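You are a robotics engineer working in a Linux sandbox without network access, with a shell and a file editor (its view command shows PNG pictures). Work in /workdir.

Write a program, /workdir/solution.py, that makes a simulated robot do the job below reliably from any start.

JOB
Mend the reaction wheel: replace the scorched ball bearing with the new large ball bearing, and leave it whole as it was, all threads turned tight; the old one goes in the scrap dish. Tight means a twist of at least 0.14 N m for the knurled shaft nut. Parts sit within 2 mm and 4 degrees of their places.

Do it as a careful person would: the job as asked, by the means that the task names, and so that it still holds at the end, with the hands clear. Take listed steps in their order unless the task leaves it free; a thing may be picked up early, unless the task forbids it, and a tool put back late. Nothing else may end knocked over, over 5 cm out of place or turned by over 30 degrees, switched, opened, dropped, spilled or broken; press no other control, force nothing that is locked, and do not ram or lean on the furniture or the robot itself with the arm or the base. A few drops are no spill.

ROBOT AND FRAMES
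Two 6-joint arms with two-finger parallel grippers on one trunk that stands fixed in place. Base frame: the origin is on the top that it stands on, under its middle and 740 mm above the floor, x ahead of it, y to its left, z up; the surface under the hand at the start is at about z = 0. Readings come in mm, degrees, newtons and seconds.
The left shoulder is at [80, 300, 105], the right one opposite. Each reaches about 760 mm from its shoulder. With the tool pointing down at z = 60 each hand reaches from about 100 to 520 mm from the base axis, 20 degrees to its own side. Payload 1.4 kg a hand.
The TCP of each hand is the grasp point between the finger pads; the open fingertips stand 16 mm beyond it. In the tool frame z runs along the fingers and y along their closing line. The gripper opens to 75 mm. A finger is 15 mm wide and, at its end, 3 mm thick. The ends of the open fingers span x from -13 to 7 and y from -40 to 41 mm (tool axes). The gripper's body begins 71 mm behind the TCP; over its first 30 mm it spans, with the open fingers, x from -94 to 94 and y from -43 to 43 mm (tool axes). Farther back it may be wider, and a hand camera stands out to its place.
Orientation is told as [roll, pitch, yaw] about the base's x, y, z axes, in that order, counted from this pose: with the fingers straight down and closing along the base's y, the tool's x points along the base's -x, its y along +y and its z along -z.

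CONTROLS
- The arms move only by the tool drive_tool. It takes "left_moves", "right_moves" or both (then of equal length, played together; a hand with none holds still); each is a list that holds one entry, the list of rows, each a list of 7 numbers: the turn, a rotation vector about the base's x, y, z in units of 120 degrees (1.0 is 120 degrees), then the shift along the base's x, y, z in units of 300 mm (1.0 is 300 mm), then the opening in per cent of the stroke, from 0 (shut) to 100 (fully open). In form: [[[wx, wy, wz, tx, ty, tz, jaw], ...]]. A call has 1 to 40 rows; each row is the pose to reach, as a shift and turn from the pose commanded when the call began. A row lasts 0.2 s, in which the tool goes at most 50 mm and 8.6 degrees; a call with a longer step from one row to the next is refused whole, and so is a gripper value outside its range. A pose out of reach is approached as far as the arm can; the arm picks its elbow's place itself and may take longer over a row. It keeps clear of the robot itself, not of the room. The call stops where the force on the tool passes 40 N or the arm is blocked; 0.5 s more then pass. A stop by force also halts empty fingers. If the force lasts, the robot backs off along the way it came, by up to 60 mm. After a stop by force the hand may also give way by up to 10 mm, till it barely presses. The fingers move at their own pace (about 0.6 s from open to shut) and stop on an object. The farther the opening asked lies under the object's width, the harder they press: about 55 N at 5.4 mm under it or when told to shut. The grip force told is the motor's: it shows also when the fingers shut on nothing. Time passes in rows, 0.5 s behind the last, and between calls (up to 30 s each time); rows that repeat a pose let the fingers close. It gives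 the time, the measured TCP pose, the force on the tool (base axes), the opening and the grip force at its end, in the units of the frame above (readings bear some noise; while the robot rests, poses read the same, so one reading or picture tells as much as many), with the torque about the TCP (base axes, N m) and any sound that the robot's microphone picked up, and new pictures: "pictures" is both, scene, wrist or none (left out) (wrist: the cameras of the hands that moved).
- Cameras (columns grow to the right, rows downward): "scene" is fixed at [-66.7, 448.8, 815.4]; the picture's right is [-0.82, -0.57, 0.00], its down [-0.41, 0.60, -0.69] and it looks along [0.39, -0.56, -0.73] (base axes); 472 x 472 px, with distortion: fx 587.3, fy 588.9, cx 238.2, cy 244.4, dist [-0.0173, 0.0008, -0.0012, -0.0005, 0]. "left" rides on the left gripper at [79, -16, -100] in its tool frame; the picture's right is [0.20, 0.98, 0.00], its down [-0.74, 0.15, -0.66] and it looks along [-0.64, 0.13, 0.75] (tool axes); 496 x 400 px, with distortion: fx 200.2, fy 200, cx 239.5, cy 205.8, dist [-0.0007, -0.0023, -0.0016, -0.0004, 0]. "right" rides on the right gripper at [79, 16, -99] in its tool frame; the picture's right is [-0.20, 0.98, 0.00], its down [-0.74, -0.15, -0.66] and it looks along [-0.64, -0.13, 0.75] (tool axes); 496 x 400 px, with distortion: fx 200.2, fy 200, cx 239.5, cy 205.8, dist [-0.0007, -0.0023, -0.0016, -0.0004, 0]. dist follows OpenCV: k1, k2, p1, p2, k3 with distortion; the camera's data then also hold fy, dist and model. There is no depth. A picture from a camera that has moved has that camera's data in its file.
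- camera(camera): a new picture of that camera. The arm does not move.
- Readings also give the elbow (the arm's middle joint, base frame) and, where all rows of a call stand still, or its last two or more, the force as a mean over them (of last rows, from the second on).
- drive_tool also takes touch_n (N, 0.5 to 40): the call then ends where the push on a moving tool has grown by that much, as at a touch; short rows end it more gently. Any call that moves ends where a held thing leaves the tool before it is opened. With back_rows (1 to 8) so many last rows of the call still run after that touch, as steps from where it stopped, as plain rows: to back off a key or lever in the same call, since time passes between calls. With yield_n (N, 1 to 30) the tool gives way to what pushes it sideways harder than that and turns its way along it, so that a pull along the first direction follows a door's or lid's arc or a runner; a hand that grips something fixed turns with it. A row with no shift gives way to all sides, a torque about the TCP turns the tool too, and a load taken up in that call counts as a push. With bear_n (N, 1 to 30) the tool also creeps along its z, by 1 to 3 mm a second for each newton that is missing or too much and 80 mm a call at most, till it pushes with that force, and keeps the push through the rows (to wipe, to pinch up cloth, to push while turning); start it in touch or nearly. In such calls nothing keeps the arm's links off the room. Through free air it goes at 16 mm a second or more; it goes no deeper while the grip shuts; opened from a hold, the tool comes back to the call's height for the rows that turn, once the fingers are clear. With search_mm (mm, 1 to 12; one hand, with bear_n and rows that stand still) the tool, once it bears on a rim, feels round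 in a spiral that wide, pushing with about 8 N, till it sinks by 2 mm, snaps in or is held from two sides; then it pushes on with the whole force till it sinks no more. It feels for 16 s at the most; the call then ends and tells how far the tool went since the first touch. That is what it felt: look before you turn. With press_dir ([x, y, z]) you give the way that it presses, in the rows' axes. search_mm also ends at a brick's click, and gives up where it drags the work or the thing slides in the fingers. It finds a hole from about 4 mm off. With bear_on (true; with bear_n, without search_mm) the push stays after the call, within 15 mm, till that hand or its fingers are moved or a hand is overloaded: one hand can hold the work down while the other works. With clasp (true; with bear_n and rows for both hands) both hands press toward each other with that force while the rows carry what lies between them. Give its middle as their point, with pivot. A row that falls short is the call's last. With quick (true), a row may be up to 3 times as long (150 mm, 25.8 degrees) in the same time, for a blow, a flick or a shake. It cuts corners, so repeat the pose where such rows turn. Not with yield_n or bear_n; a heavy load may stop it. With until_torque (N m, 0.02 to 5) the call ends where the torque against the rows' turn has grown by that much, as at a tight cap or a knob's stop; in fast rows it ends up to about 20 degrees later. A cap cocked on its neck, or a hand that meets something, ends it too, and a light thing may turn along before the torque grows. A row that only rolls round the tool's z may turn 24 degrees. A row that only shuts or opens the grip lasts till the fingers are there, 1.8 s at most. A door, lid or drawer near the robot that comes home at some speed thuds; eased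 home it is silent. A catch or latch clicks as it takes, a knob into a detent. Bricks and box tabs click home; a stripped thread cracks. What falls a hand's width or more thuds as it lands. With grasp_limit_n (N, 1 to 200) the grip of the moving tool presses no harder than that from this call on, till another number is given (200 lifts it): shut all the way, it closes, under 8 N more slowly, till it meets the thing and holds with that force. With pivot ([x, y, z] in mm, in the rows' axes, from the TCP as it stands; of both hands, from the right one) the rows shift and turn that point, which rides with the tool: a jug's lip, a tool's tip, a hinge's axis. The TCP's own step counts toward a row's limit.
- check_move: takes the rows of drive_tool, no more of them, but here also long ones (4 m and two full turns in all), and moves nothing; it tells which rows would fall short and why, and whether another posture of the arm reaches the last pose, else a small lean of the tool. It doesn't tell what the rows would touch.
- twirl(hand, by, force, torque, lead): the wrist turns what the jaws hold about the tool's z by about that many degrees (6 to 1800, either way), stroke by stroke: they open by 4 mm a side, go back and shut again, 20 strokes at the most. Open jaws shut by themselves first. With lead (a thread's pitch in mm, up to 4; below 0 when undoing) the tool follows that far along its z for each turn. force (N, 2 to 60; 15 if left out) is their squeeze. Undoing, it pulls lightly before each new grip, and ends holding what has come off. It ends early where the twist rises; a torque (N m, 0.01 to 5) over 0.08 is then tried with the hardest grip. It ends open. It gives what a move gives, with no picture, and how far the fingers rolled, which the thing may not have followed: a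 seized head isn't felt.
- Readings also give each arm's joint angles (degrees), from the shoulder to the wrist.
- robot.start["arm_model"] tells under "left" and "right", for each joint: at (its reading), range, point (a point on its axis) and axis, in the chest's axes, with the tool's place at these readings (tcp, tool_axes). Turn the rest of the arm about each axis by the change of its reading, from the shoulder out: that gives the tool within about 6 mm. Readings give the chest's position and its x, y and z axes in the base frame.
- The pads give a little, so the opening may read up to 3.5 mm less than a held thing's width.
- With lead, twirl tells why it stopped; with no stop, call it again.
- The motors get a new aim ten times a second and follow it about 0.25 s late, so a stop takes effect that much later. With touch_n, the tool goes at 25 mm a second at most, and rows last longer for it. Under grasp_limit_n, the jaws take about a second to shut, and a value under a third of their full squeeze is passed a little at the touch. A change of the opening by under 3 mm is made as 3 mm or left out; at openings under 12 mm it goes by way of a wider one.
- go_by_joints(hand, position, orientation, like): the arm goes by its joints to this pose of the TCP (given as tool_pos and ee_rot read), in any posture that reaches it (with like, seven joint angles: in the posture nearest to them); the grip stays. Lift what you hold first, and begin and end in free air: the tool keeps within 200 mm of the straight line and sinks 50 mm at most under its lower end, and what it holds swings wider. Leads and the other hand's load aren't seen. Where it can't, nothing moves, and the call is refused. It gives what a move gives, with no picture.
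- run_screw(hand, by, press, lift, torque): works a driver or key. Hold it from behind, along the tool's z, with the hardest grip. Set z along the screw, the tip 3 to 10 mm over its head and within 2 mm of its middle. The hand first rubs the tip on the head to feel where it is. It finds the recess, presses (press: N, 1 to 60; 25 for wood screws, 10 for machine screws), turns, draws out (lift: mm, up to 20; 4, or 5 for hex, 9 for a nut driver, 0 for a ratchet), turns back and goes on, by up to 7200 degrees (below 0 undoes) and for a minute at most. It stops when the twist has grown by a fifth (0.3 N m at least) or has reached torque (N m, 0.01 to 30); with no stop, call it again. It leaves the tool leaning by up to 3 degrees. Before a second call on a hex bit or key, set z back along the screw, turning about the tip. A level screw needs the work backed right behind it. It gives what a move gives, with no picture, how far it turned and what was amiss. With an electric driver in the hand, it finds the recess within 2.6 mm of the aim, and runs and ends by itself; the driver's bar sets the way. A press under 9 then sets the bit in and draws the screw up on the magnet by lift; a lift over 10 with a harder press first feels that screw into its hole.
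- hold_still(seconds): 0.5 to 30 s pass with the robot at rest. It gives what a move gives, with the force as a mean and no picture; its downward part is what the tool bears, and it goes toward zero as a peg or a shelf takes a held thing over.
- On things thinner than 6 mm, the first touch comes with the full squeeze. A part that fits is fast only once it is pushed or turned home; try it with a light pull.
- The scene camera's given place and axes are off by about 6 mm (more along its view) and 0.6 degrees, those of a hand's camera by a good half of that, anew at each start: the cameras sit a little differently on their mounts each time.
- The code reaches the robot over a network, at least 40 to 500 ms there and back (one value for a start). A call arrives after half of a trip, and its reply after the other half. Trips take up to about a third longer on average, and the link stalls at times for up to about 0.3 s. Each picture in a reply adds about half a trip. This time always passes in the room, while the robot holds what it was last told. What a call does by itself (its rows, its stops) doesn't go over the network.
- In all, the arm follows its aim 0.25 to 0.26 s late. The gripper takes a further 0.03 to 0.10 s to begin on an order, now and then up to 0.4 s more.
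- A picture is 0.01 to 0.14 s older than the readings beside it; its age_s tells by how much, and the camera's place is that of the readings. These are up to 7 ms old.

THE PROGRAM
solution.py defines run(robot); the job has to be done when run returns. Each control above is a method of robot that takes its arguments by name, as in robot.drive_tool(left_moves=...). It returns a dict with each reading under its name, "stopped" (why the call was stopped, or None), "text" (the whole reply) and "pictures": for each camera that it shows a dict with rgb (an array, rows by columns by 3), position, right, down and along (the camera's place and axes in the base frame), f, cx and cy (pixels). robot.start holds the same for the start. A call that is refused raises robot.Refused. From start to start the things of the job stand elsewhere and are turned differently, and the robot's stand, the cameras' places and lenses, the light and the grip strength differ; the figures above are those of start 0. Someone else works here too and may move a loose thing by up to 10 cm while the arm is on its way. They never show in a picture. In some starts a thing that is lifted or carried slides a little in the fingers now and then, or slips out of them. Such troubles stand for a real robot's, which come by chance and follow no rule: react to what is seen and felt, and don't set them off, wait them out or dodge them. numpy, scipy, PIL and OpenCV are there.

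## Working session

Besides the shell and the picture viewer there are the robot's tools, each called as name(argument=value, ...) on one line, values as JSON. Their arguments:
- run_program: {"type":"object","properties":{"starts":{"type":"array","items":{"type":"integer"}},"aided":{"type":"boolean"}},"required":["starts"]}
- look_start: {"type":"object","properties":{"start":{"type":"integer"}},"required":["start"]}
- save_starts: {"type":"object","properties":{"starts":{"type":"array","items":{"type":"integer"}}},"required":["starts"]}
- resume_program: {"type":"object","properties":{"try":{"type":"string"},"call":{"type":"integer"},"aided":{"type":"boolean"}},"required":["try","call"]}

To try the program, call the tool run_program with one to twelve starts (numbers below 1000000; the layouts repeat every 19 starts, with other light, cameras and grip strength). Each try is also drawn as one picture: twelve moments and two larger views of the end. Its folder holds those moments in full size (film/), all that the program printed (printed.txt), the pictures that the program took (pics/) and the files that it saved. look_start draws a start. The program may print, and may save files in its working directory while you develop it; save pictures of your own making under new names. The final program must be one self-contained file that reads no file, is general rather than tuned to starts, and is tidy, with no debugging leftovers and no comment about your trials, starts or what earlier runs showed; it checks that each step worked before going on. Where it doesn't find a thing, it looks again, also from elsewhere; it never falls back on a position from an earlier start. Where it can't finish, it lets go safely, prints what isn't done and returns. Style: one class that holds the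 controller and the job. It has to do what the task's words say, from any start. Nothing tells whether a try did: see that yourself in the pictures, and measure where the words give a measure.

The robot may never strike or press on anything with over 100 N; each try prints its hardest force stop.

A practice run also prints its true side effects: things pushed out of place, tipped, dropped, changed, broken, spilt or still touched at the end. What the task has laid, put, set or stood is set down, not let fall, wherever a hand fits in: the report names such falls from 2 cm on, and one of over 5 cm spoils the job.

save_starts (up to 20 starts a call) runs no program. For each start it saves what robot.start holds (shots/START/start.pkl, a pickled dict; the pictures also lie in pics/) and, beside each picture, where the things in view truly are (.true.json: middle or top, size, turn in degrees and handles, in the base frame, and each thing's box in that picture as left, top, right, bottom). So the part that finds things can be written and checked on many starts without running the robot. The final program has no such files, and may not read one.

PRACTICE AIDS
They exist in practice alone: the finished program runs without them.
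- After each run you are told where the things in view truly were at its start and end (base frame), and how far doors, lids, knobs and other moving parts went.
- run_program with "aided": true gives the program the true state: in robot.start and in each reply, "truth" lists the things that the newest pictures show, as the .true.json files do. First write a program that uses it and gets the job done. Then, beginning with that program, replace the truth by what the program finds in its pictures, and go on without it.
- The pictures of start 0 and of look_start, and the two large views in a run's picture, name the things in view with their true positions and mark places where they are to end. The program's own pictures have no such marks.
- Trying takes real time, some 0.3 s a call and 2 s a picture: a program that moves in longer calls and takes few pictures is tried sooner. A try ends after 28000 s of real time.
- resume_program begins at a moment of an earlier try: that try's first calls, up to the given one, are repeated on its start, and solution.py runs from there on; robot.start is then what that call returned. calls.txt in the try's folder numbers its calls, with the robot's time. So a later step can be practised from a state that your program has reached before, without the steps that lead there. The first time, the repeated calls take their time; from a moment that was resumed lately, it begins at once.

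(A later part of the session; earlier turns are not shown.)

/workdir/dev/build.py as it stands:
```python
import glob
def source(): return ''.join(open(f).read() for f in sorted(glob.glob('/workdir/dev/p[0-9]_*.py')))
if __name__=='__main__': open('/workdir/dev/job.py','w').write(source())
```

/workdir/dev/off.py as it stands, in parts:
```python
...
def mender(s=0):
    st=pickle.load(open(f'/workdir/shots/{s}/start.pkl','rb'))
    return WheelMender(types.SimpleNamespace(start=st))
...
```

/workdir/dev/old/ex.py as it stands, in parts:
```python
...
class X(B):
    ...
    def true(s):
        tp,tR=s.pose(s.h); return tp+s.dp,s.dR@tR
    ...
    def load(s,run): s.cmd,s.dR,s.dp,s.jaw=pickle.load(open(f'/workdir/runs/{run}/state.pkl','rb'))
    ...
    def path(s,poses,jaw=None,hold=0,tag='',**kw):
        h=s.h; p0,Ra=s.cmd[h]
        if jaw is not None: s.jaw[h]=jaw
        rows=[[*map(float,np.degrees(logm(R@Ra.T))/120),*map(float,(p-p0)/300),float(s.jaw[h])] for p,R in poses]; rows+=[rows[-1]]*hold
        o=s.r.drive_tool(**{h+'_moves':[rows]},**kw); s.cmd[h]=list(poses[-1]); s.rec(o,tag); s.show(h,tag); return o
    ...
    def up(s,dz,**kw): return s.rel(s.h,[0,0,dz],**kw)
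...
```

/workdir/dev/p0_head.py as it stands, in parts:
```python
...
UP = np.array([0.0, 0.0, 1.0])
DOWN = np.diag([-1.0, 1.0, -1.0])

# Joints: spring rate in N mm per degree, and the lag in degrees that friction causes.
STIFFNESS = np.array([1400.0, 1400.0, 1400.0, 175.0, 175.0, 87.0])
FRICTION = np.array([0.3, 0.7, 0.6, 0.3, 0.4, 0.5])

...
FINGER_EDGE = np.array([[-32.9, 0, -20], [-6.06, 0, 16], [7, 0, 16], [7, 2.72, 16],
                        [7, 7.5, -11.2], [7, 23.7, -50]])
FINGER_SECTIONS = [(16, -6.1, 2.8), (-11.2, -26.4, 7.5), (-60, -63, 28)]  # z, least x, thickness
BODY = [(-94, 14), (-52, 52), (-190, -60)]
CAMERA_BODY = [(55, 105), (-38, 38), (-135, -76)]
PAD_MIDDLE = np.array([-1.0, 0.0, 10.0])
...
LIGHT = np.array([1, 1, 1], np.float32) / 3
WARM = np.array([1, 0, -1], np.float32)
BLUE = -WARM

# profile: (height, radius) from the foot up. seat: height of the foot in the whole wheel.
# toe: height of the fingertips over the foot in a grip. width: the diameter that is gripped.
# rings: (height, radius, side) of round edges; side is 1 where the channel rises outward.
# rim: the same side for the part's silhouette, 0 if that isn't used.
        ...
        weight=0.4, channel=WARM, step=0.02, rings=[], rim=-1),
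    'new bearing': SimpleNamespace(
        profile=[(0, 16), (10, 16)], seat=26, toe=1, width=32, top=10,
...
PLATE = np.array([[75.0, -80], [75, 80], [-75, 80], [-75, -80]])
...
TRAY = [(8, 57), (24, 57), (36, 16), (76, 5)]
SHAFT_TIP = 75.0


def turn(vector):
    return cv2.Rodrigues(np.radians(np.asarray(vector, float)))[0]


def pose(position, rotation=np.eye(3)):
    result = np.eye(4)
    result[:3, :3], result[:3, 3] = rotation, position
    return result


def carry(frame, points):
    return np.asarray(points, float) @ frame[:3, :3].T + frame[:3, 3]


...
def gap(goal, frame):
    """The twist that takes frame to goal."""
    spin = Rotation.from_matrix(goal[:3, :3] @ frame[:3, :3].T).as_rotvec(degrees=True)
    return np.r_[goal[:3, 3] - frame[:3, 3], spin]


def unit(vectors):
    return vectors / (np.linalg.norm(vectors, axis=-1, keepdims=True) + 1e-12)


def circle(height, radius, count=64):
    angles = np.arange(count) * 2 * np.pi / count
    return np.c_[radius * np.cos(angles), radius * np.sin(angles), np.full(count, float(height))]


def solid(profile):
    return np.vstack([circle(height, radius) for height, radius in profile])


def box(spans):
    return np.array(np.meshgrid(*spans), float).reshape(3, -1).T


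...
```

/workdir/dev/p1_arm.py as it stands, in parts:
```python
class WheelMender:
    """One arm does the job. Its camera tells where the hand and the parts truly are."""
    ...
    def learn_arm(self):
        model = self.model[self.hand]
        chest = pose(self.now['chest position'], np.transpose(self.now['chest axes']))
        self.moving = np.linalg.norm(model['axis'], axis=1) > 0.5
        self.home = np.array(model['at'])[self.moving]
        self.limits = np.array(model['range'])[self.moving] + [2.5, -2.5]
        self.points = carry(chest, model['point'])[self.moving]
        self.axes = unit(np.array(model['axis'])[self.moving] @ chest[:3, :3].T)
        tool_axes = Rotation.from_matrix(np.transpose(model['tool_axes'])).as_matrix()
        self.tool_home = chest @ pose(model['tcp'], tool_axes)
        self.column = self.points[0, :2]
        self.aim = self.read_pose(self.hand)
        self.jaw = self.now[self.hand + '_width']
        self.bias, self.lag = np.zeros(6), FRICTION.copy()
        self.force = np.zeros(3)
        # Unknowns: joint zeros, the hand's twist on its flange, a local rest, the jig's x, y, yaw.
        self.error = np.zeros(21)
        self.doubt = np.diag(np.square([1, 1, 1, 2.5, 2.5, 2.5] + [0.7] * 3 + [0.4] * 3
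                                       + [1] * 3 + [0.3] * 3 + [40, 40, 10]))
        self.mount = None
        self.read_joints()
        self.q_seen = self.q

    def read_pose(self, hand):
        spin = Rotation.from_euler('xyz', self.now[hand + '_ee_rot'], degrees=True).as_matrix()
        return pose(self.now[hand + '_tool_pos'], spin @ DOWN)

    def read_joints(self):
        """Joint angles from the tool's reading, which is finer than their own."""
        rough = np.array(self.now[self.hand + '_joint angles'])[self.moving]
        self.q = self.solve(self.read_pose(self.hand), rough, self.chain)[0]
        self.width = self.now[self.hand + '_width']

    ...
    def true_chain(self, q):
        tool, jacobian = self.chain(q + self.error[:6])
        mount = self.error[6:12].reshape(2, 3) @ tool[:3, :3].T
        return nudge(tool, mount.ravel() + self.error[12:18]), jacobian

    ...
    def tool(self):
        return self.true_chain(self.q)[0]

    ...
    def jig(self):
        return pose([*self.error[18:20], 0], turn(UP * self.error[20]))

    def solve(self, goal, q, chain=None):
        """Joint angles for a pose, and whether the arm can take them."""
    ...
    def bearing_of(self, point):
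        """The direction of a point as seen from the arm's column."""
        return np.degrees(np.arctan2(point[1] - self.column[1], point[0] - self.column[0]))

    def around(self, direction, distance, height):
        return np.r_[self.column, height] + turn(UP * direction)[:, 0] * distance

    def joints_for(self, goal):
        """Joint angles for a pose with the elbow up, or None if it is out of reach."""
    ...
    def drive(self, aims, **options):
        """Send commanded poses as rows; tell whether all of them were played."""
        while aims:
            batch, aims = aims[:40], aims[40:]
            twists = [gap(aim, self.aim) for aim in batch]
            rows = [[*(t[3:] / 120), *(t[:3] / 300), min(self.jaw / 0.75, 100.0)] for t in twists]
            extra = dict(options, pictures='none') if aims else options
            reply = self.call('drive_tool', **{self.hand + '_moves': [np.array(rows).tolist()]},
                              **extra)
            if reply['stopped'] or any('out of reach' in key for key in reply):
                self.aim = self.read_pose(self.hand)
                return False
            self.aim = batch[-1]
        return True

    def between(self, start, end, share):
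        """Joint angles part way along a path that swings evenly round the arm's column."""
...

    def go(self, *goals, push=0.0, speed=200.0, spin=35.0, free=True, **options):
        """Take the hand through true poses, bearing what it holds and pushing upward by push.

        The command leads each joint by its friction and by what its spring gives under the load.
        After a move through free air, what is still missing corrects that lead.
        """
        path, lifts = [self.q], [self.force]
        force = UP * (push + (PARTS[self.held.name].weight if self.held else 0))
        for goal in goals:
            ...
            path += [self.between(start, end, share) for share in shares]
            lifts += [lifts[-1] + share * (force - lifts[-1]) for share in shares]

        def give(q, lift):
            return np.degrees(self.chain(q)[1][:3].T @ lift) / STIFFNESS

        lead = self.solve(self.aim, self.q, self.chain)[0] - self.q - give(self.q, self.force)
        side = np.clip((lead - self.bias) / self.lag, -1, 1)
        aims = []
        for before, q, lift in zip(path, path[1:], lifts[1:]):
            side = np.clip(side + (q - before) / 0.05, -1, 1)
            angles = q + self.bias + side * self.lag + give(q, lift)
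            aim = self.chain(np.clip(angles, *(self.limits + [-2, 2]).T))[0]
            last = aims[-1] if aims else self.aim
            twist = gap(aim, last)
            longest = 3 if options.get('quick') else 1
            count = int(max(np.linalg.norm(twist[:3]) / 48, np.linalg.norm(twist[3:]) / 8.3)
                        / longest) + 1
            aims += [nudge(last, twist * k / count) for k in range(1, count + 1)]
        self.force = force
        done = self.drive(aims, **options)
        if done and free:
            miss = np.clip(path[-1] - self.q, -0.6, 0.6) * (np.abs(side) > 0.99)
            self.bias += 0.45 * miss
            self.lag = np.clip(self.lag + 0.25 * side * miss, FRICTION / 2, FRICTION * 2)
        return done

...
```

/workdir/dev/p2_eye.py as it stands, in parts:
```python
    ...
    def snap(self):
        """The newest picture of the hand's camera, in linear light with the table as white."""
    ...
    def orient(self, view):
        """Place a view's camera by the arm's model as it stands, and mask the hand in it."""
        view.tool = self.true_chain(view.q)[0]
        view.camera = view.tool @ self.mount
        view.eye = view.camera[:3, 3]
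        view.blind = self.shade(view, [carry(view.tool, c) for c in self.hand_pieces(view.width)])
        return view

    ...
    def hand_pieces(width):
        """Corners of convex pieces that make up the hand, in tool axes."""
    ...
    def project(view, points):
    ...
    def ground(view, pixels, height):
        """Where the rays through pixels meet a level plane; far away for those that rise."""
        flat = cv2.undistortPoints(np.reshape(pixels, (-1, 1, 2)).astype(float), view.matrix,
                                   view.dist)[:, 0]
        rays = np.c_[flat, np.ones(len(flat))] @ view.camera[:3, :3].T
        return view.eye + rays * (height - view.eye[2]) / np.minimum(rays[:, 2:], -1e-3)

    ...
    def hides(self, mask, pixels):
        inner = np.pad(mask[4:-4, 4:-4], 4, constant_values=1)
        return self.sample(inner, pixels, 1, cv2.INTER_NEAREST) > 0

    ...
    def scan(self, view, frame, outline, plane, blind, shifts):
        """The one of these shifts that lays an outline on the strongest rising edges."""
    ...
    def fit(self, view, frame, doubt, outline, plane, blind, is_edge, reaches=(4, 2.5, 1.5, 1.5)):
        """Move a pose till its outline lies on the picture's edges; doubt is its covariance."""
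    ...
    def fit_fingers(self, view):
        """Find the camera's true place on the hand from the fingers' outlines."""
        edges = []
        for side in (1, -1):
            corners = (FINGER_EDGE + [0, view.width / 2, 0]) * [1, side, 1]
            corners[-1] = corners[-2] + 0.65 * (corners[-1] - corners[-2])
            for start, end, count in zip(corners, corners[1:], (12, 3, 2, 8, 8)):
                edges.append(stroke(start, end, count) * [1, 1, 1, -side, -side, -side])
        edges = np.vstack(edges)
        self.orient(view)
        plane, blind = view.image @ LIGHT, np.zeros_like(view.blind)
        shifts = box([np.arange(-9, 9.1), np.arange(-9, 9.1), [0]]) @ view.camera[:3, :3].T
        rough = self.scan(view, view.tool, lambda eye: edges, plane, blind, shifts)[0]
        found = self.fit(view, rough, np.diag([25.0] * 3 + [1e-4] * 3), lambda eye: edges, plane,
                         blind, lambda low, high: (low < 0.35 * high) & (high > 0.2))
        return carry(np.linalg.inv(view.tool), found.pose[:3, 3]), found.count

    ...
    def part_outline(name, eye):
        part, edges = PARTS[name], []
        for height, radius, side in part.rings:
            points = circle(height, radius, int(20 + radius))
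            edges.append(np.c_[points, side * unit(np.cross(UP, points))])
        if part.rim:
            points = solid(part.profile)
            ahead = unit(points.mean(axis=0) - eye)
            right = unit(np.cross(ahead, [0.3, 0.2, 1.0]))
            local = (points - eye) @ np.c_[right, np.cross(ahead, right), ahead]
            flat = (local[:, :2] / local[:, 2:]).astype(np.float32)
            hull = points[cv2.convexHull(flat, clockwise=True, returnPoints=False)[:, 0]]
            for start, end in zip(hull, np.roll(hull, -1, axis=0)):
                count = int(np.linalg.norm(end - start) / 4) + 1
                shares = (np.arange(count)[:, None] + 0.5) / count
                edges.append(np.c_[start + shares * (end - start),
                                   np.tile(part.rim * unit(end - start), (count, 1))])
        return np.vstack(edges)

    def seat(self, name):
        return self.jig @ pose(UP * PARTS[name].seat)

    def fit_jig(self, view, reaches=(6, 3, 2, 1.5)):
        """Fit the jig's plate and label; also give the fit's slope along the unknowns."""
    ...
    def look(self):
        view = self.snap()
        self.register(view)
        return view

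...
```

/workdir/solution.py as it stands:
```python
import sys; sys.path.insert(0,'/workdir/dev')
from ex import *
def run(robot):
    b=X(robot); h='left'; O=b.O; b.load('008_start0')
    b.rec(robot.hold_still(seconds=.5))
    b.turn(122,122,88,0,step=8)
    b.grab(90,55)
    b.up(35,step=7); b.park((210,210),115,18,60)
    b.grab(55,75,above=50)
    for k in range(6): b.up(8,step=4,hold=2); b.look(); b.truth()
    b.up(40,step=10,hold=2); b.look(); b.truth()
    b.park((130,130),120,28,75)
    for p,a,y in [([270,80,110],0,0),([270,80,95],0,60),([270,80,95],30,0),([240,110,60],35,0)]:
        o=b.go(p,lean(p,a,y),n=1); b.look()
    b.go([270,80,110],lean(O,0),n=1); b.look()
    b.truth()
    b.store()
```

```bash
cd /workdir; python3 - <<'E'
import re
s=open('dev/p0_head.py').read()
a=s.index('# profile: (height'); b=s.index('PLATE = ')
s=s[:a]+'''

def warm_hue(low, high, least):
    """A test for colours between red (0) and yellow (1) that are at least that strong."""
    return lambda r, g, b: ((r - b > least) & (r > 1.8 * b)
                            & (g - b > low * (r - b)) & (g - b < high * (r - b)))


def is_blue(r, g, b):
    return (b - r > 0.04) & (b > 1.7 * r)


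def is_grey(r, g, b):
    return (np.abs(r - b) < 0.2 * g) & (g > 0.05) & (g < 0.42)


# profile: (height, radius) from the foot up; top: the whole height; seat: the foot's height in the
# wheel. width: the diameter that is gripped; toe: the fingertips' height over the foot in a grip.
# rings: (height, radius, side) of round edges, side being 1 where the channel rises outward by at
# least step; slope: how steeply the face falls away at them; rim: the side for the silhouette.
PARTS = {
    'cover': SimpleNamespace(
        profile=[(0, 56.5), (34, 56.5), (68, 30), (86, 15)], top=86, seat=18, width=30, toe=70.5,
        weight=2.5, colour=is_blue, channel=BLUE, step=0.012, slope=1.4, rim=0,
        rings=[(34.2, 56.45, -1), (68.3, 30, 1)]),
    'nut': SimpleNamespace(
        profile=[(0, 14), (14, 14)], top=14, seat=65, width=28, toe=2.5,
        weight=0.5, colour=is_grey, channel=LIGHT, step=0.015, slope=0, rim=1,
        rings=[(14.1, 4.4, 1)]),
    'small bearing': SimpleNamespace(
        profile=[(0, 14), (10, 14)], top=10, seat=54, width=28, toe=1,
        weight=0.3, colour=is_blue, channel=BLUE, step=0.02, slope=0, rim=0,
        rings=[(10.3, 8.6, 1), (10.3, 11.2, -1)]),
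    'flywheel': SimpleNamespace(
        profile=[(0, 47), (14.5, 47), (37, 14)], top=37, seat=27, width=43, toe=14,
        weight=4.3, colour=warm_hue(0.35, 0.7, 0.05), channel=WARM, step=0.03, slope=0, rim=0,
        rings=[(14.5, 38, 1), (14.5, 46.95, -1)]),
    'old bearing': SimpleNamespace(
        profile=[(0, 16), (10, 16)], top=10, seat=26, width=32, toe=1,
        weight=0.4, colour=warm_hue(0.1, 0.45, 0.015), channel=WARM, step=0.012, slope=0, rim=-1,
        rings=[]),
    'new bearing': SimpleNamespace(
        profile=[(0, 16), (10, 16)], top=10, seat=26, width=32, toe=1,
        weight=0.4, colour=warm_hue(0.09, 0.35, 0.25), channel=WARM, step=0.12, slope=0, rim=0,
        rings=[(10.3, 8.9, 1), (10.3, 12.87, -1)]),
}
DISH = SimpleNamespace(colour=warm_hue(-0.15, 0.08, 0.07), size=(80, 110), top=22, floor=4)
'''+s[b:]
s=s.replace("BLUE = -WARM\n\n\n\n","BLUE = -WARM\n\n\n")
s=s.replace('''# Joints: spring rate in N mm per degree, and the lag in degrees that friction causes.''','''# Joints: spring rate in N mm per degree, the lag that friction causes, the gears' play each way.''')
s=s.replace("FRICTION = np.array([0.3, 0.7, 0.6, 0.3, 0.4, 0.5])","FRICTION = np.array([0.45, 0.7, 0.6, 0.3, 0.5, 0.65])\nBACKLASH = np.array([0.15, 0, 0, 0, 0.1, 0.15])")
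s=s.replace("BODY = [(-94, 14), (-52, 52), (-190, -60)]","BODY = [(-94, 5), (-45, 45), (-190, -66)]")
s=s.replace("SHAFT_TIP = 75.0","SHAFT_TIP = 75.0\nPITCH = 1.25\nSTROKE = 110.0  # the hand rolls this far each way to turn the nut")
open('dev/p0_head.py','w').write(s)

s=open('dev/p1_arm.py').read()
s=s.replace('''        self.mount = None
        self.read_joints()''','''        self.mount = None
        self.q = np.array(self.now[self.hand + '_joint angles'])[self.moving]
        self.read_joints()''')
s=s.replace('''        """Joint angles from the tool's reading, which is finer than their own."""
        rough = np.array(self.now[self.hand + '_joint angles'])[self.moving]
        self.q = self.solve(self.read_pose(self.hand), rough, self.chain)[0]
''','''        """The links' angles: the motors' (from the tool's finer reading) less the gears' play."""
        rough = np.array(self.now[self.hand + '_joint angles'])[self.moving]
        motors = self.solve(self.read_pose(self.hand), rough, self.chain)[0]
        self.q = np.clip(self.q, motors - BACKLASH, motors + BACKLASH)
''')
s=s.replace("def go(self, *goals, push=0.0,","def go(self, *goals, jaw=None, push=0.0,")
s=s.replace('''        aims = []
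        for before''','''        aims = []
        if jaw is not None and jaw != self.jaw:
            self.jaw, aims = jaw, [self.aim]
        for before''')
s=s.replace('''        self.force = force
        done =''','''        self.force, self.q = force, path[max(len(path) - 4, 0)]
        done =''')
open('dev/p1_arm.py','w').write(s)

s=open('dev/p2_eye.py').read()
s=s.replace('''            edges.append(np.c_[points, side * unit(np.cross(UP, points))])
''','''            facing = ((eye - points) * (UP + part.slope * unit(points * [1, 1, 0]))).sum(axis=1)
            edges.append(np.c_[points, side * unit(np.cross(UP, points))][facing > 0])
''')
s=s.replace('''        self.orient(view)
        plane, blind = view.image @ LIGHT, np.zeros_like(view.blind)
        shifts = box([np.arange(-9, 9.1), np.arange(-9, 9.1), [0]]) @ view.camera[:3, :3].T
''','''        self.orient(view)
        plane, blind = view.image @ LIGHT, np.zeros_like(view.blind)
        shifts = box([np.arange(-14, 14.1)] * 2 + [(-6, 0, 6)]) @ view.camera[:3, :3].T
''')
s+='''    def blobs(self, view, colour, height):
        """The outlines of all patches of a colour, as points on a level plane."""
        mask = colour(*np.moveaxis(cv2.GaussianBlur(view.image, (0, 0), 0.6), -1, 0))
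        mask = cv2.morphologyEx((mask & (view.blind == 0)).astype(np.uint8), cv2.MORPH_CLOSE,
                                np.ones((3, 3), np.uint8))
        for contour in cv2.findContours(mask, cv2.RETR_EXTERNAL, cv2.CHAIN_APPROX_NONE)[0]:
            if len(contour) >= 10:
                points = self.ground(view, contour, height)[:, :2]
                if np.linalg.norm(points - self.column, axis=1).max() < 780:
                    yield points.astype(np.float32)

    def sightings(self, view, name):
        """Where a part may lie on the table in a view, and how well its outline fits there."""
        part, seen = PARTS[name], []
        height, radius = part.rings[-1][:2] if part.rings and not part.rim else part.profile[-1]
        if name == 'cover':
            height, radius = part.rings[0][:2]
        for points in self.blobs(view, part.colour, height):
            middle, size = cv2.minEnclosingCircle(points)
            if 0.6 < size / radius < 1.9 and not self.on_jig(middle, 0):
                found = self.fit_part(view, name, pose([*middle, 0]), (4, 2.5, 0.3), 6 + radius / 3)
                found.rough = np.array(middle)
                seen.append(found)
        return seen

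    def on_jig(self, point, margin):
        local = carry(np.linalg.inv(self.jig), [*point[:2], 0])[:2]
        return bool(np.all(np.abs(local) < PLATE.max(axis=0) + margin))

    def see_dish(self, view):
        """The scrap dish's middle and its long axis, if a view shows most of it."""
        best, most = None, 0.55 * np.prod(DISH.size)
        for points in self.blobs(view, DISH.colour, DISH.top / 2):
            middle, sides, angle = cv2.minAreaRect(points)
            area = cv2.contourArea(cv2.convexHull(points))
            if area > most and max(sides) < 1.7 * DISH.size[1]:
                most, best = area, pose([*middle, 0], turn(UP * (angle + 90 * (sides[1] > sides[0]))))
        return best

    def find_jig(self, view):
        """Look for the jig under each blue patch of the cover's size, at any turn."""
        self.orient(view)
        cover, best = PARTS['cover'], (45, None)
        plane = view.image @ LIGHT
        steps = np.arange(-24, 24.1, 3)
        for points in self.blobs(view, is_blue, cover.seat + cover.rings[0][0]):
            middle, size = cv2.minEnclosingCircle(points)
            if not 40 < size < 95:
                continue
            tries = [self.scan(view, pose([*middle, 0], turn(UP * yaw)), self.jig_outline, plane,
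                               view.blind, box([steps, steps, [0]])) for yaw in range(-180, 180, 5)]
            for frame, _ in sorted(tries, key=lambda pair: -pair[1])[:6]:
                self.error[18:] = [*frame[:2, 3], gap(frame, np.eye(4))[5]]
                count = self.fit_jig(view, WIDE_REACHES)[0].count
                if count > best[0]:
                    best = (count, self.error[18:].copy())
        return best

    def clear_table(self, views):
        """A grid of table points, and how far each is from all that isn't plain, bare table."""
        grid = box([np.arange(0, 700, 5), np.arange(-750, 750, 5), [0]])
        clear = np.zeros(len(grid), bool)
        for view in views:
            light = np.log(cv2.GaussianBlur(view.image @ LIGHT, (0, 0), 1) + 0.01)
            rough = cv2.morphologyEx(light, cv2.MORPH_GRADIENT, np.ones((3, 3), np.uint8))
            tint = np.ptp(cv2.blur(view.image, (3, 3)), axis=2)
            taken = (light < np.log(0.4)) | (rough > 0.1) | (tint > 0.16) | (view.blind > 0)
            pixels = self.project(view, grid).reshape(300, -1, 2)
            clear |= (~self.hides(taken.astype(np.uint8), pixels).ravel()
                      & (np.linalg.norm(grid - view.eye, axis=1) < 600))
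        room = ndimage.distance_transform_edt(np.pad(clear.reshape(300, -1), 1))[1:-1, 1:-1]
        return grid, 5 * room.ravel()

'''
open('dev/p2_eye.py','w').write(s)
s=open('dev/p0_head.py').read()
s=s.replace("PITCH = 1.25","PITCH = 1.25").replace("\n\ndef turn(vector)","WIDE_REACHES = (12, 8, 5, 3, 2, 1.5)  # pixels searched for edges while the arm's errors are unknown\n\n\ndef turn(vector)",1).replace("nut\n\nWIDE","nut\nWIDE").replace("nut\nWIDE","nut\nWIDE")
open('dev/p0_head.py','w').write(s)
E
cat > dev/p3_hand.py <<'E'
    # ---------------------------------------------------------------- reaching and carrying

    @staticmethod
    def grip_of(name, lean=0.0):
        """A part's pose in tool axes when it is gripped with the hand leaning outward."""
        axes = turn([0, lean, 0]) @ DOWN
        toe = ((PAD_MIDDLE - FINGER_EDGE[1:3]) @ axes[:, 2]).max()
        return pose(PAD_MIDDLE - axes[:, 2] * (PARTS[name].toe + toe), axes)

    def hand_for(self, foot, grip, yaw=0.0, tip=0.0):
        """The hand's pose that stands a gripped part upright at foot, or tipped outward by tip."""
        direction = self.bearing_of(foot)
        axes = turn(UP * (direction + yaw)) @ DOWN
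        axis = axes @ grip[:3, 2]
        axes = turn(unit(np.cross(axis, UP)) * np.degrees(np.arccos(min(axis[2], 1)))) @ axes
        axes = turn(turn(UP * direction) @ [0, -tip, 0]) @ axes
        return pose(foot - axes @ grip[:3, 3], axes)

    def reach(self, foot, grip, yaw=0.0):
        """Like hand_for, tipped outward no more than the arm needs to get there."""
        for tip in range(0, 46, 2):
            goal = self.hand_for(foot, grip, yaw, tip)
            if self.joints_for(goal) is not None:
                return goal
        raise RuntimeError('a place is out of reach')

    def obstacles(self, skip=()):
        """Upright cylinders (x, y, radius, top) round all that the hand has to keep off."""
        tall = [(*self.now['chest position'][:2], 50, 900), (*self.column, 62, 900),
                (self.column[0], -self.column[1], 62, 900)]
        low = [(*carry(self.jig, [*corner * 0.6, 0])[:2], 46, 20) for corner in PLATE]
        low += [(*self.jig[:2, 3], radius, top) for radius, top in ((57, 24), (7, SHAFT_TIP))]
        stands = {**self.places, **{name: self.seat(name) for name in self.stack}}
        for name, frame in stands.items():
            if name == 'dish' and name not in skip:
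                low += [(*carry(frame, [x, y, 0])[:2], 25, DISH.top)
                        for x in (-35, 0, 35) for y in (-20, 20)]
            elif name not in skip:
                low += [(*frame[:2, 3], radius, frame[2, 3] + height)
                        for height, radius in PARTS[name].profile[1:]]
        return np.array(tall + low)

    def clearance(self, goal, width, obstacles):
        """How far the hand and its load stay from the obstacles."""
        pieces = self.hand_pieces(width) + [box(CAMERA_BODY)]
        points = [(piece[:, None] + share * (piece - piece[:, None])).reshape(-1, 3)
                  for piece in pieces for share in (0.25, 0.5)]
        if self.held:
            points.append(carry(self.held.pose, solid(PARTS[self.held.name].profile[:2])[::4]))
        points = carry(goal, np.vstack(points))
        aside = np.linalg.norm(points[:, None, :2] - obstacles[:, :2], axis=2) - obstacles[:, 2]
        return np.maximum(aside, points[:, 2:] - obstacles[:, 3]).min()

    def route(self, foot, grip, yaw=0.0):
        """Poses up, across and down to a part's place, as low as the things in between allow."""
        goal, obstacles = self.reach(foot, grip, yaw), self.obstacles()
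        obstacles = obstacles[obstacles[:, 3] < 500]
        here = carry(self.tool, grip[:3, 3])
        if np.linalg.norm(here[:2] - foot[:2]) < 12:
            return [goal]
        heading = turn(-UP * self.bearing_of(here)) @ self.tool[:3, 1]
        yaw_here = np.degrees(np.arctan2(-heading[0], heading[1]))
        base = max(carry(grip, [0, 0, 0])[2] - FINGER_EDGE[1, 2], 0) * (self.held is None)
        for level in np.arange(22, 150, 12) - base:
            rise = here[2] < level - 3
            start = self.reach(np.r_[here[:2], level], grip, yaw_here) if rise else self.tool
            end = self.reach(np.r_[foot[:2], level], grip, yaw) if foot[2] < level else goal
            ends = (self.solve(start, self.q)[0], self.joints_for(end))
            if all(self.clearance(self.true_chain(self.between(*ends, share))[0],
                                  max(self.jaw, self.width), obstacles) > 9
                   for share in np.linspace(0.08, 0.92, 12)):
                break
        return [start] * int(rise) + [end] + [goal] * int(foot[2] < level)

    def travel(self, foot, grip, yaw=0.0, **options):
        return self.go(*self.route(foot, grip, yaw), **options)

    def align(self, goal_in, tolerance, tries=4, **options):
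        """Look and correct until the hand is at the pose that goal_in reads from the view."""
        for attempt in range(tries + 1):
            goal = goal_in(self.look())
            miss = gap(goal, self.tool)
            worst = max(np.linalg.norm(miss[:2]), abs(miss[2]) / 1.3, np.linalg.norm(miss[3:5]))
            if worst < tolerance * (1 + 0.2 * attempt) or attempt == tries:
                return worst < 2 * tolerance
            self.go(goal, pictures='wrist', **options)

    def grasp(self, name, frame):
        """Shut the fingers on a part that stands at frame, and tell whether they hold it."""
        self.set_jaw(0, grasp_limit_n=200)
        if not -4 < self.width - PARTS[name].width < 1.5:
            return False
        self.held = SimpleNamespace(name=name, pose=np.linalg.inv(self.tool) @ frame)
        return True

    def release(self, spare=12):
        name, self.held = self.held.name, None
        self.set_jaw(PARTS[name].width + spare)

    def load_foot(self):
        return carry(self.tool, self.held.pose[:3, 3])

    def gauge(self, view, spread=(1.5, 1.5, 1.5)):
        """Measure how the held part sits in the fingers."""
        found = self.fit_part(view, self.held.name, view.tool @ self.held.pose, spread, 4)
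        if found.count >= 14 and found.share > 0.4:
            self.held.pose = np.linalg.inv(view.tool) @ found.pose
            return True
        return False

    def set_down(self, foot, yaw=0.0):
        """Lower the held part until what is under it bears it, then let go and rise."""
        name, grip = self.held.name, self.held.pose
        self.go(self.reach(foot + UP * 6, grip, yaw))
        for depth in (1.5, 4, 7):
            self.go(self.reach(foot - UP * depth, grip, yaw), speed=30, free=False,
                    push=-PARTS[name].weight - 1.5)
            if self.load_foot()[2] > foot[2] - depth - 1.5:
                break
        self.places[name] = pose(self.load_foot() * [1, 1, 0])
        self.release()
        self.go(self.reach(foot + UP * (PARTS[name].top - PARTS[name].toe + 12), grip, yaw))

E
cat > dev/p4_job.py <<'E'
    # ---------------------------------------------------------------- finding things

    def stow_other_hand(self):
        """Draw the idle hand back and to its own side, out of the way."""
        hand = 'right' if self.hand == 'left' else 'left'
        start, outward = self.read_pose(hand), -np.sign(self.column[1])
        goal = pose([270, outward * 400, 175], turn(UP * outward * 25) @ turn([0, -10, 0]) @ DOWN)
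        twist = gap(goal, start)
        rows = [[*(twist[3:] * k / 1200), *(twist[:3] * k / 3000), 100.0] for k in range(1, 11)]
        self.call('drive_tool', **{hand + '_moves': [np.array(rows).tolist()]})

    def overlook(self, direction, distance=205):
        """A view of the table from high up."""
        axes = turn(UP * direction) @ turn([0, -12, 0]) @ DOWN
        self.go(pose(self.around(direction, distance, 200), axes), jaw=75, pictures='wrist')
        return self.snap()

    def survey(self):
        """Calibrate the camera, then find the wheel, the dish, the new bearing and bare table."""
        inward = -np.sign(self.column[1])
        views = [self.snap()]
        views += [self.overlook(inward * direction) for direction in (0, -28, 30, 55, 80)]
        fits = [self.fit_fingers(view) for view in views]
        most = max(count for _, count in fits)
        if most < 30:
            raise RuntimeError('the camera does not show the fingers')
        self.mount[:3, 3] -= np.median([shift for shift, count in fits if count > 0.8 * most], 0)
        tries = [self.find_jig(view) for view in views]
        best = int(np.argmax([count for count, _ in tries]))
        if tries[best][1] is None:
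            raise RuntimeError('the wheel was not found')
        self.error[18:] = tries[best][1]
        for view in [views[best]] + views[:best] + views[best + 1:]:
            self.register(view, WIDE_REACHES)
        self.grid, self.room = self.clear_table([self.orient(view) for view in views])
        self.note_dish(views)
        self.note_part(views, 'new bearing')

    def note_dish(self, views):
        seen = [dish for dish in map(self.see_dish, views) if dish is not None]
        if seen:
            middle = np.median([dish[:3, 3] for dish in seen], axis=0)
            self.places['dish'] = min(seen, key=lambda dish: np.linalg.norm(dish[:3, 3] - middle))
        return bool(seen)

    def note_part(self, views, name):
        """Take the place where most views, and those that fit best, show a part."""
        seen = [found for view in views for found in self.sightings(view, name)]

        def support(found):
            return sum(0.3 + other.share * (other.count >= 14) for other in seen
                       if np.linalg.norm(other.rough - found.rough) < 25) + found.share

        if seen and support(max(seen, key=support)) > 1:
            self.places[name] = pose(max(seen, key=support).pose[:3, 3] * [1, 1, 0])
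            return True
        return False

    def parking_spot(self, name):
        """A bare place near the wheel where the hand can stand a part and take it up again."""
        radius, wheel = PARTS[name].profile[0][1], self.jig[:3, 3]
        distance = np.linalg.norm(self.grid[:, :2] - self.column, axis=1)
        spare = self.room - radius - 22
        for other, frame in self.places.items():
            size = 70 if other == 'dish' else PARTS[other].profile[0][1]
            apart = 70 if 'cover' in (name, other) else 45
            spare = np.minimum(spare, np.linalg.norm(self.grid - frame[:3, 3], axis=1)
                               - radius - size - apart)
        cost = (np.linalg.norm(self.grid - wheel, axis=1) + 12 * np.maximum(-spare, 0)
                + 3 * np.maximum(np.abs(distance - 290) - 70, 0)
                + 1.5 * np.maximum(self.grid[:, 0] - wheel[0] - 20, 0)
                + 0.6 * np.maximum((wheel[1] - self.grid[:, 1]) * np.sign(self.column[1]) + 60, 0))
        obstacles = self.obstacles()
        for index in np.argsort(cost)[:400:3]:
            goal = self.hand_for(self.grid[index], self.held.pose)
            if (self.joints_for(goal) is not None
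                    and self.clearance(goal, PARTS[name].width + 14, obstacles) > 8):
                return self.grid[index]
        raise RuntimeError('there is no room to put the %s down' % name)

    # ---------------------------------------------------------------- taking the wheel apart

    def over_seat(self, name, height=0.0):
        return self.jig[:3, 3] + UP * (PARTS[name].seat + height)

    def clear_height(self, name):
        """How far over its seat a part has to be to pass over the rest of the wheel."""
        return (SHAFT_TIP + 4 * (name == 'cover') + 8) - PARTS[name].seat

    def least_lean(self, name):
        foot = self.over_seat(name, self.clear_height(name) + 10)
        return next((lean for lean in range(0, 30, 2) if self.joints_for(
            self.hand_for(foot, self.grip_of(name, lean))) is not None), 30)

    def pull_off(self, name):
        """Grip a part in the wheel and pull, harder step by step, until it comes."""
        part, grip = PARTS[name], self.grip_of(name, self.least_lean(name))
        above = max(SHAFT_TIP - part.seat, part.top) - part.toe + 8
        self.jaw = part.width + 16
        self.travel(self.over_seat(name, above), grip, pictures='wrist')
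        self.align(lambda view: self.reach(self.over_seat(name, above), grip), 3)
        self.go(self.hand_for(self.over_seat(name), grip), speed=60, pictures='wrist')
        self.align(lambda view: self.hand_for(self.over_seat(name), grip), 0.8)
        if not self.grasp(name, self.seat(name)):
            raise RuntimeError('the %s could not be gripped' % name)
        for pull in (5, 11, 17, 23, 29, 34):
            self.go(self.hand_for(self.over_seat(name, 2), self.held.pose), push=pull, free=False)
            if self.load_foot()[2] > part.seat + 6:
                break
        else:
            raise RuntimeError('the %s does not come off' % name)
        self.stack = self.stack[:self.stack.index(name)]
        self.go(self.reach(self.over_seat(name, self.clear_height(name)), self.held.pose), speed=70,
                free=False, pictures='wrist')

    def nut_height(self, view, guess):
        """How far over its seat the nut stands on the shaft, from the dark hole in its top."""
        ring = circle(*PARTS['nut'].rings[0][:2], 24)
        edges = np.c_[ring, unit(np.cross(UP, ring))]
        plane = view.image @ LIGHT
        frame = self.scan(view, self.jig @ pose(UP * (PARTS['nut'].seat + guess)), lambda eye: edges,
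                          plane, view.blind, box([[0], [0], np.arange(-4, 4.1, 0.5)]))[0]
        found = self.fit(view, frame, np.diag(np.square([0.1, 0.1, 3] + [0.01] * 3)),
                         lambda eye: edges, plane, view.blind,
                         lambda low, high: low < 0.7 * high, (2, 1.5))
        return found.pose[2, 3] - PARTS['nut'].seat if found.count >= 10 else None

    def approach_nut(self, height, yaw):
        """Bring the open fingers round the nut, rolled to yaw; give the nut's height as seen."""
        grip, seen = self.grip_of('nut'), [height]

        def goal_in(view):
            measured = self.nut_height(view, height)
            seen.append(seen[-1] if measured is None else measured)
            return self.hand_for(self.over_seat('nut', seen[-1] + 0.5), grip, yaw)

        self.go(self.hand_for(self.over_seat('nut', height + 0.5), grip, yaw), jaw=44, spin=110,
                quick=True, pictures='wrist')
        self.align(goal_in, 1.0, 3)
        return seen[-1]

    def unscrew_nut(self):
        """Undo the nut stroke by stroke under a light pull, until it comes away in the hand."""
        grip, height, rise = self.grip_of('nut'), 0.0, PITCH * STROKE / 180
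        self.jaw = 44
        self.travel(self.over_seat('nut', 22), grip, pictures='wrist')
        self.align(lambda view: self.hand_for(self.over_seat('nut', 22), grip), 3)
        self.go(self.hand_for(self.over_seat('nut', 18), grip, -STROKE), spin=110, quick=True)
        for _ in range(16):
            height = self.approach_nut(height, -STROKE)
            if not self.grasp('nut', self.jig @ pose(UP * (PARTS['nut'].seat + height))):
                raise RuntimeError('the nut could not be gripped')
            height += rise
            end = self.hand_for(self.over_seat('nut', height), self.held.pose, STROKE)
            self.go(end, spin=110, quick=True, free=False)
            if height > 5:
                self.go(end, push=4.5, free=False)
                if self.load_foot()[2] > PARTS['nut'].seat + height + 4.5:
                    self.stack.remove('nut')
                    self.go(self.hand_for(self.over_seat('nut', 22), self.held.pose, STROKE))
                    self.go(self.hand_for(self.over_seat('nut', 22), self.held.pose), spin=110,
                            quick=True, pictures='wrist')
                    return
                self.go(end, free=False)
            self.held = None
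        raise RuntimeError('the nut does not come off')

    def park(self):
        spot = self.parking_spot(self.held.name)
        self.travel(spot + UP * 20, self.held.pose, pictures='wrist')
        self.gauge(self.look())
        self.set_down(spot)

E
cat > dev/p9_main.py <<'E'
    # ---------------------------------------------------------------- the job

    def steps(self):
        return [
            ('find', lambda: (self.stow_other_hand(), self.survey())),
            ('cover off', lambda: (self.pull_off('cover'), self.park())),
            ('nut off', lambda: (self.unscrew_nut(), self.park())),
            ('flywheel off', lambda: (self.pull_off('flywheel'), self.park())),
            ('old off', lambda: self.pull_off('old bearing')),
        ]

    def work(self):
        for name, step in self.steps():
            step()


def run(robot):
    WheelMender(robot).work()
E
cat > dev/dbg.py <<'E'
"""development wrapper: logging, checkpoints, resuming"""
import sys,pickle,types,os,traceback,copy,json
import numpy as np
np.set_printoptions(precision=2,suppress=True,linewidth=220)
def f(a,n=1): return '['+' '.join(f'{x:.{n}f}' for x in np.ravel(a))+']'
def make(G,resume=None,stop=None,extra=None):
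    W=G['WheelMender']; gap=G['gap']
    class Dev(W):
        n=0
        def __init__(s,robot):
            s.views=[]; s.true={}
            if resume:
                s.__dict__.update(pickle.load(open(f'/workdir/runs/{resume[0]}/ck_{resume[1]}.pkl','rb'))); s.robot=robot; s.now['pictures']={}
            else: W.__init__(s,robot); s.note(robot.start)
        def note(s,o):
            for t in o.get('truth',[]) or []:
                if 'centre' in t: s.true[t['name']]=t
        def call(s,control,**k):
            o=W.call(s,control,**k); s.n+=1; s.note(o)
            ex=[l for l in o['text'].split('\n') if not l.startswith(('left_','right_','clock','chest','left joints','right joints','truth','{','picture'))and l.strip()]
            ex=[l[:160] for l in ex if 'png' not in l]
            if ex or o['stopped']: print('   !!',s.n,o['stopped'],ex)
            return o
        def rel(s,T): return (np.linalg.inv(s.jig)@T)[:3,3]
        def go(s,*goals,**k):
            r=W.go(s,*goals,**k); o=s.now
            print(f" {s.n} t{o['clock']:.0f} go",f(s.rel(goals[-1])),'miss',f(gap(goals[-1],s.tool)),'F',f(o[s.hand+'_contact_force']),'Tz %.2f w %.1f'%(o[s.hand+'_ft_torque'][2],s.width),{a:b for a,b in k.items() if a in('push','jaw')} or '')
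            return r
        def set_jaw(s,w,**k):
            T=s.tool; r=W.set_jaw(s,w,**k); print(f" {s.n} jaw",w,'->',s.width,s.now[s.hand+'_grip_force'],'moved',f(gap(s.tool,T))); return r
        def register(s,v,*a):
            T=np.linalg.inv(s.jig)@s.true_chain(v.q)[0]; r=W.register(s,v,*a)
            print('     reg',r,f(gap(np.linalg.inv(s.jig)@v.tool,T),2) if r else '')
            d=copy.copy(v); d.image=v.image.astype(np.float16); d.held=copy.deepcopy(v.held); d.jig=s.jig; d.n=s.n; d.mount=s.mount.copy(); d.true=copy.deepcopy(s.true); d.stack=list(s.stack); s.views.append(d)
            return r
        def fit_part(s,v,name,T,*a,**k):
            r=W.fit_part(s,v,name,T,*a,**k); z=r.pose[:3,2]
            print('     fit',name,r.count,'%.2f'%r.share,'at',f(s.rel(r.pose),2),'tilt',f(np.degrees(z[:2])),'moved',f(gap(r.pose,T)[:5]),'sd',f(np.sqrt(np.diag(r.doubt))[:5],2)); return r
        def nut_height(s,v,g):
            r=W.nut_height(s,v,g); print('     nut height',r and round(r,2),'guess %.2f'%g); return r
        def truths(s):
            o=s.true.get('wheel0') or s.true.get('wheel cover')
            if o:
                s.true.setdefault('wheel0',o)
                print('   TRUTH',' | '.join(f"{n[:9]} {f(np.array(t['centre'][:2])-o['centre'][:2],0)} z{t['foot_top_z'][0]:.0f} tilt{t['tilt']}" for n,t in s.true.items() if n[:4] not in('leaf','whee','meta','wris') or n=='wheel cover'))
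        def check(s,name):
            d={k:v for k,v in s.__dict__.items() if k not in('robot','views')}; d['now']={k:v for k,v in s.now.items() if k!='pictures'}
            pickle.dump(d,open(f'ck_{s.n}.pkl','wb')); print(f"== {name}: checkpoint {s.n} t={s.now['clock']:.0f} bias",f(s.bias,2),'lag',f(s.lag,2),'err',f(s.error[:6]),'jig',f(s.error[18:]),{k:f(s.rel(v)[:2],0) for k,v in s.places.items()}); s.truths()
        def steps(s):
            out=[]; on=not resume; 
            def wrap(i,name,fn):
                def g():
                    s.stage=i; s.check(name); fn()
                return name,g
            for i,(name,fn) in enumerate(W.steps(s)):
                if name==stop: break
                if not resume or i>=s.stage: out.append(wrap(i,name,fn))
            s.last_stage=i+(name!=stop)
            return out
    def run(robot):
        m=Dev(robot)
        try:
            if extra is None or not getattr(extra,'only',0): m.work(); m.stage=m.last_stage
            if extra: m.check('extra'); extra(m)
            m.check('end')
        except Exception: traceback.print_exc(file=sys.stdout); m.check('failed')
        finally: pickle.dump(m.views,open('views.pkl','wb'))
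    return run
E
cat > dev/mk.py <<'E'
"""python3 dev/mk.py [resume=RUN:CALL] [stop=NAME] [extra=FILE] [final]"""
import sys; sys.path.insert(0,'/workdir/dev')
import build
a=dict(x.split('=') if '=' in x else (x,1) for x in sys.argv[1:]); src=build.source()
if 'final' not in a:
    r=a.get('resume'); r=r and (r.split(':')[0],int(r.split(':')[1]))
    src+='\n\nextra=None\n'+(open(a['extra']).read() if 'extra' in a else '')+f"\nimport sys; sys.path.insert(0,'/workdir/dev')\nimport dbg\nrun=dbg.make(globals(),{r!r},{a.get('stop')!r},extra)\n"
open('/workdir/solution.py','w').write(src); compile(src,'s','exec')
E
python3 dev/mk.py
python3 - <<'E'
import sys; sys.path.insert(0,'/workdir/dev')
from off import *
m=mender(0); m.error[18:20]=[270,80]
g=m.grip_of('cover',10); T=m.hand_for(np.array([270,80,18.]),g); print(T,m.joints_for(T),[m.least_lean(n) for n in PARTS])
for y in(-110,0,110): print(m.joints_for(m.hand_for(np.array([270,80,65.]),m.grip_of('nut'),y)))
for d in(28,0,-80): print(m.joints_for(pose(m.around(d,205,200),turn(UP*d)@turn([0,-12,0])@DOWN)))
print(m.joints_for(m.reach(np.array([270,-260,4.]),m.grip_of('old bearing'))),m.reach(np.array([270,-260,4.]),m.grip_of('old bearing')))
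E
```

```text
[[ -0.68   0.72   0.12 268.12]
 [  0.71   0.69  -0.13  81.97]
 [ -0.17  -0.    -0.98 105.47]
 [  0.     0.     0.     1.  ]] [ 46.33   6.84 100.85  62.31  90.     0.01] [6, 0, 0, 0, 0, 0]
[  54.27    5.2   108.61   66.19   90.   -102.05]
[46.33 17.   94.41 68.59 90.    0.01]
[ 38.38   5.2  108.61  66.19  90.   102.06]
[-27.99 -13.22  97.94  83.28  90.     0.01]
[  0.01 -13.22  97.94  83.28  90.     0.01]
[ 80.01 -13.22  97.94  83.28  90.     0.01]
[69.44 63.19 35.05 51.77 90.    0.01] [[  -0.3     0.94    0.18  266.71]
 [   0.81    0.35   -0.47 -251.23]
 [  -0.5     0.     -0.87   18.22]
 [   0.      0.      0.      1.  ]]
```

run_program(starts=[0], aided=true)

```text
start 0: the program ran to its end; ended at 231 s after 95 calls; force stops 0; side effects: rw worn is still touched; picture: runs/012_start0/film.png
truly, at the start (base frame, mm): large ball bearing middle [182.0, -40.0, 5.0], turned 69.0 degrees; wheel cover middle [270.0, 80.0, 61.0], turned -90.0 degrees; scrap dish inside top [320.0, -210.0, 4.0], turned -90.0 degrees; scrap dish middle [320.0, -210.0, 11.0], turned -90.0 degrees; leaflet middle [584.0, -38.0, 133.0], turned -91.0 degrees
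truly, at the end (base frame, mm): large ball bearing middle [182.0, -40.0, 5.0], turned 69.0 degrees; knurled shaft nut middle [154.0, 89.0, 7.0], turned 178.0 degrees; wheel cover middle [288.0, 254.0, 43.0], turned -54.0 degrees; scorched ball bearing middle [269.0, 78.0, 86.0], turned -91.0 degrees; scrap dish inside top [320.0, -210.0, 4.0], turned -90.0 degrees; scrap dish middle [320.0, -210.0, 11.0], turned -90.0 degrees; leaflet middle [584.0, -38.0, 133.0], turned -91.0 degrees; metal wrist band middle [197.0, -720.0, 30.0], turned -90.0 degrees
0.3] sd [0.07 0.08 0.12 0.19 0.17]
 82 t205 go [-14.8 344.5 32.8] miss [-0.4 -1.0 0.1 0.2 0.1 -0.1] F [-0.3 0.7 -2.0] Tz 0.01 w 41.3 
 83 t206 go [-14.8 344.5 25.3] miss [-1.2 -0.2 -4.1 -0.3 0.1 -0.1] F [2.9 0.2 8.9] Tz -0.04 w 41.3 {'push': -5.8}
 84 jaw 55 -> 55.1 0.1 moved [-0.0 0.3 0.4 0.1 0.1 0.1]
 85 t210 go [-14.8 344.5 61.8] miss [1.3 1.2 0.3 -0.2 -0.0 0.1] F [0.1 -0.8 -1.3] Tz 0.04 w 55.1 
== old off: checkpoint 85 t=210 bias [-0.00 0.15 0.03 -0.11 -0.30 -0.10] lag [0.63 0.45 0.67 0.35 0.29 0.76] err [-0.0 0.3 -0.1 2.5 1.0 0.6] jig [261.9 80.3 0.4] {'dish': '[52 -275]', 'new bearing': '[-84 -116]', 'cover': '[18 175]', 'nut': '[-116 5]', 'flywheel': '[-13 345]'}
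   TRUTH large bal [-88 -120] z0 tilt0 | wheel cov [18 174] z0 tilt0 | scrap dis [50 -290] z0 tilt0 | flywheel [-12 342] z0 tilt0 | small bal [-12 342] z27 tilt0 | knurled s [-116 9] z0 tilt0
 86 t216 go [-0.7 0.7 99.0] miss [3.4 -0.0 2.1 0.3 -0.6 0.1] F [-0.6 1.6 0.3] Tz -0.01 w 48.3 
     reg True [0.44 -0.10 -0.18 -0.03 -0.34 0.13]
 87 t218 go [-0.7 0.7 43.0] miss [-0.4 -0.7 -1.5 -0.0 -0.2 0.4] F [-0.9 -0.1 0.9] Tz 0.05 w 48.3 
     reg True [1.13 0.83 0.30 -0.01 0.01 -0.15]
 88 t220 go [-0.7 0.7 43.0] miss [-0.2 0.5 -0.6 -0.0 -0.0 -0.0] F [1.3 -1.5 1.3] Tz -0.03 w 48.3 
     reg True [-0.07 0.30 -0.42 0.03 -0.06 0.20]
 89 jaw 0 -> 30.8 55.0 moved [-0.6 0.3 -0.7 0.1 0.1 0.0]
 90 t223 go [-1.1 0.8 44.5] miss [0.3 -0.7 0.9 -0.2 0.1 -0.2] F [0.4 1.0 -8.8] Tz 0.00 w 30.8 {'push': 5}
 91 t224 go [-1.1 0.8 44.5] miss [0.2 -0.7 0.4 -0.2 0.1 -0.2] F [-0.7 1.8 -13.9] Tz 0.06 w 30.8 {'push': 11}
 92 t226 go [-1.1 0.8 44.5] miss [0.1 -0.5 -2.0 -0.2 0.1 -0.2] F [-0.7 -0.2 -15.3] Tz 0.04 w 30.8 {'push': 17}
 93 t227 go [-1.1 0.8 44.5] miss [0.0 -0.9 -2.3 -0.2 0.1 -0.2] F [-2.2 0.4 -16.1] Tz 0.04 w 30.8 {'push': 23}
 94 t228 go [-1.1 0.8 44.5] miss [0.1 -0.7 -8.1 0.2 0.3 -0.1] F [0.2 -0.6 -17.3] Tz 0.00 w 30.8 {'push': 29}
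 95 t231 go [-1.1 0.8 99.5] miss [0.0 0.8 0.9 0.0 -0.0 0.2] F [-0.3 -0.5 -1.4] Tz 0.03 w 30.8 
== end: checkpoint 95 t=231 bias [-0.02 0.26 0.05 -0.27 0.02 0.10] lag [0.56 0.51 0.68 0.44 0.27 0.61] err [0.0 0.3 -0.1 2.5 1.0 0.5] jig [261.4 80.0 0.3] {'dish': '[53 -275]', 'new bearing': '[-83 -116]', 'cover': '[18 175]', 'nut': '[-116 5]', 'flywheel': '[-13 345]'}
   TRUTH large bal [-88 -120] z0 tilt0 | wheel cov [18 174] z0 tilt0 | scrap dis [50 -290] z0 tilt0 | flywheel [-12 342] z0 tilt0 | small bal [-12 342] z27 tilt0 | knurled s [-116 9] z0 tilt0 | scorched  [-1 -2] z81 tilt0
```

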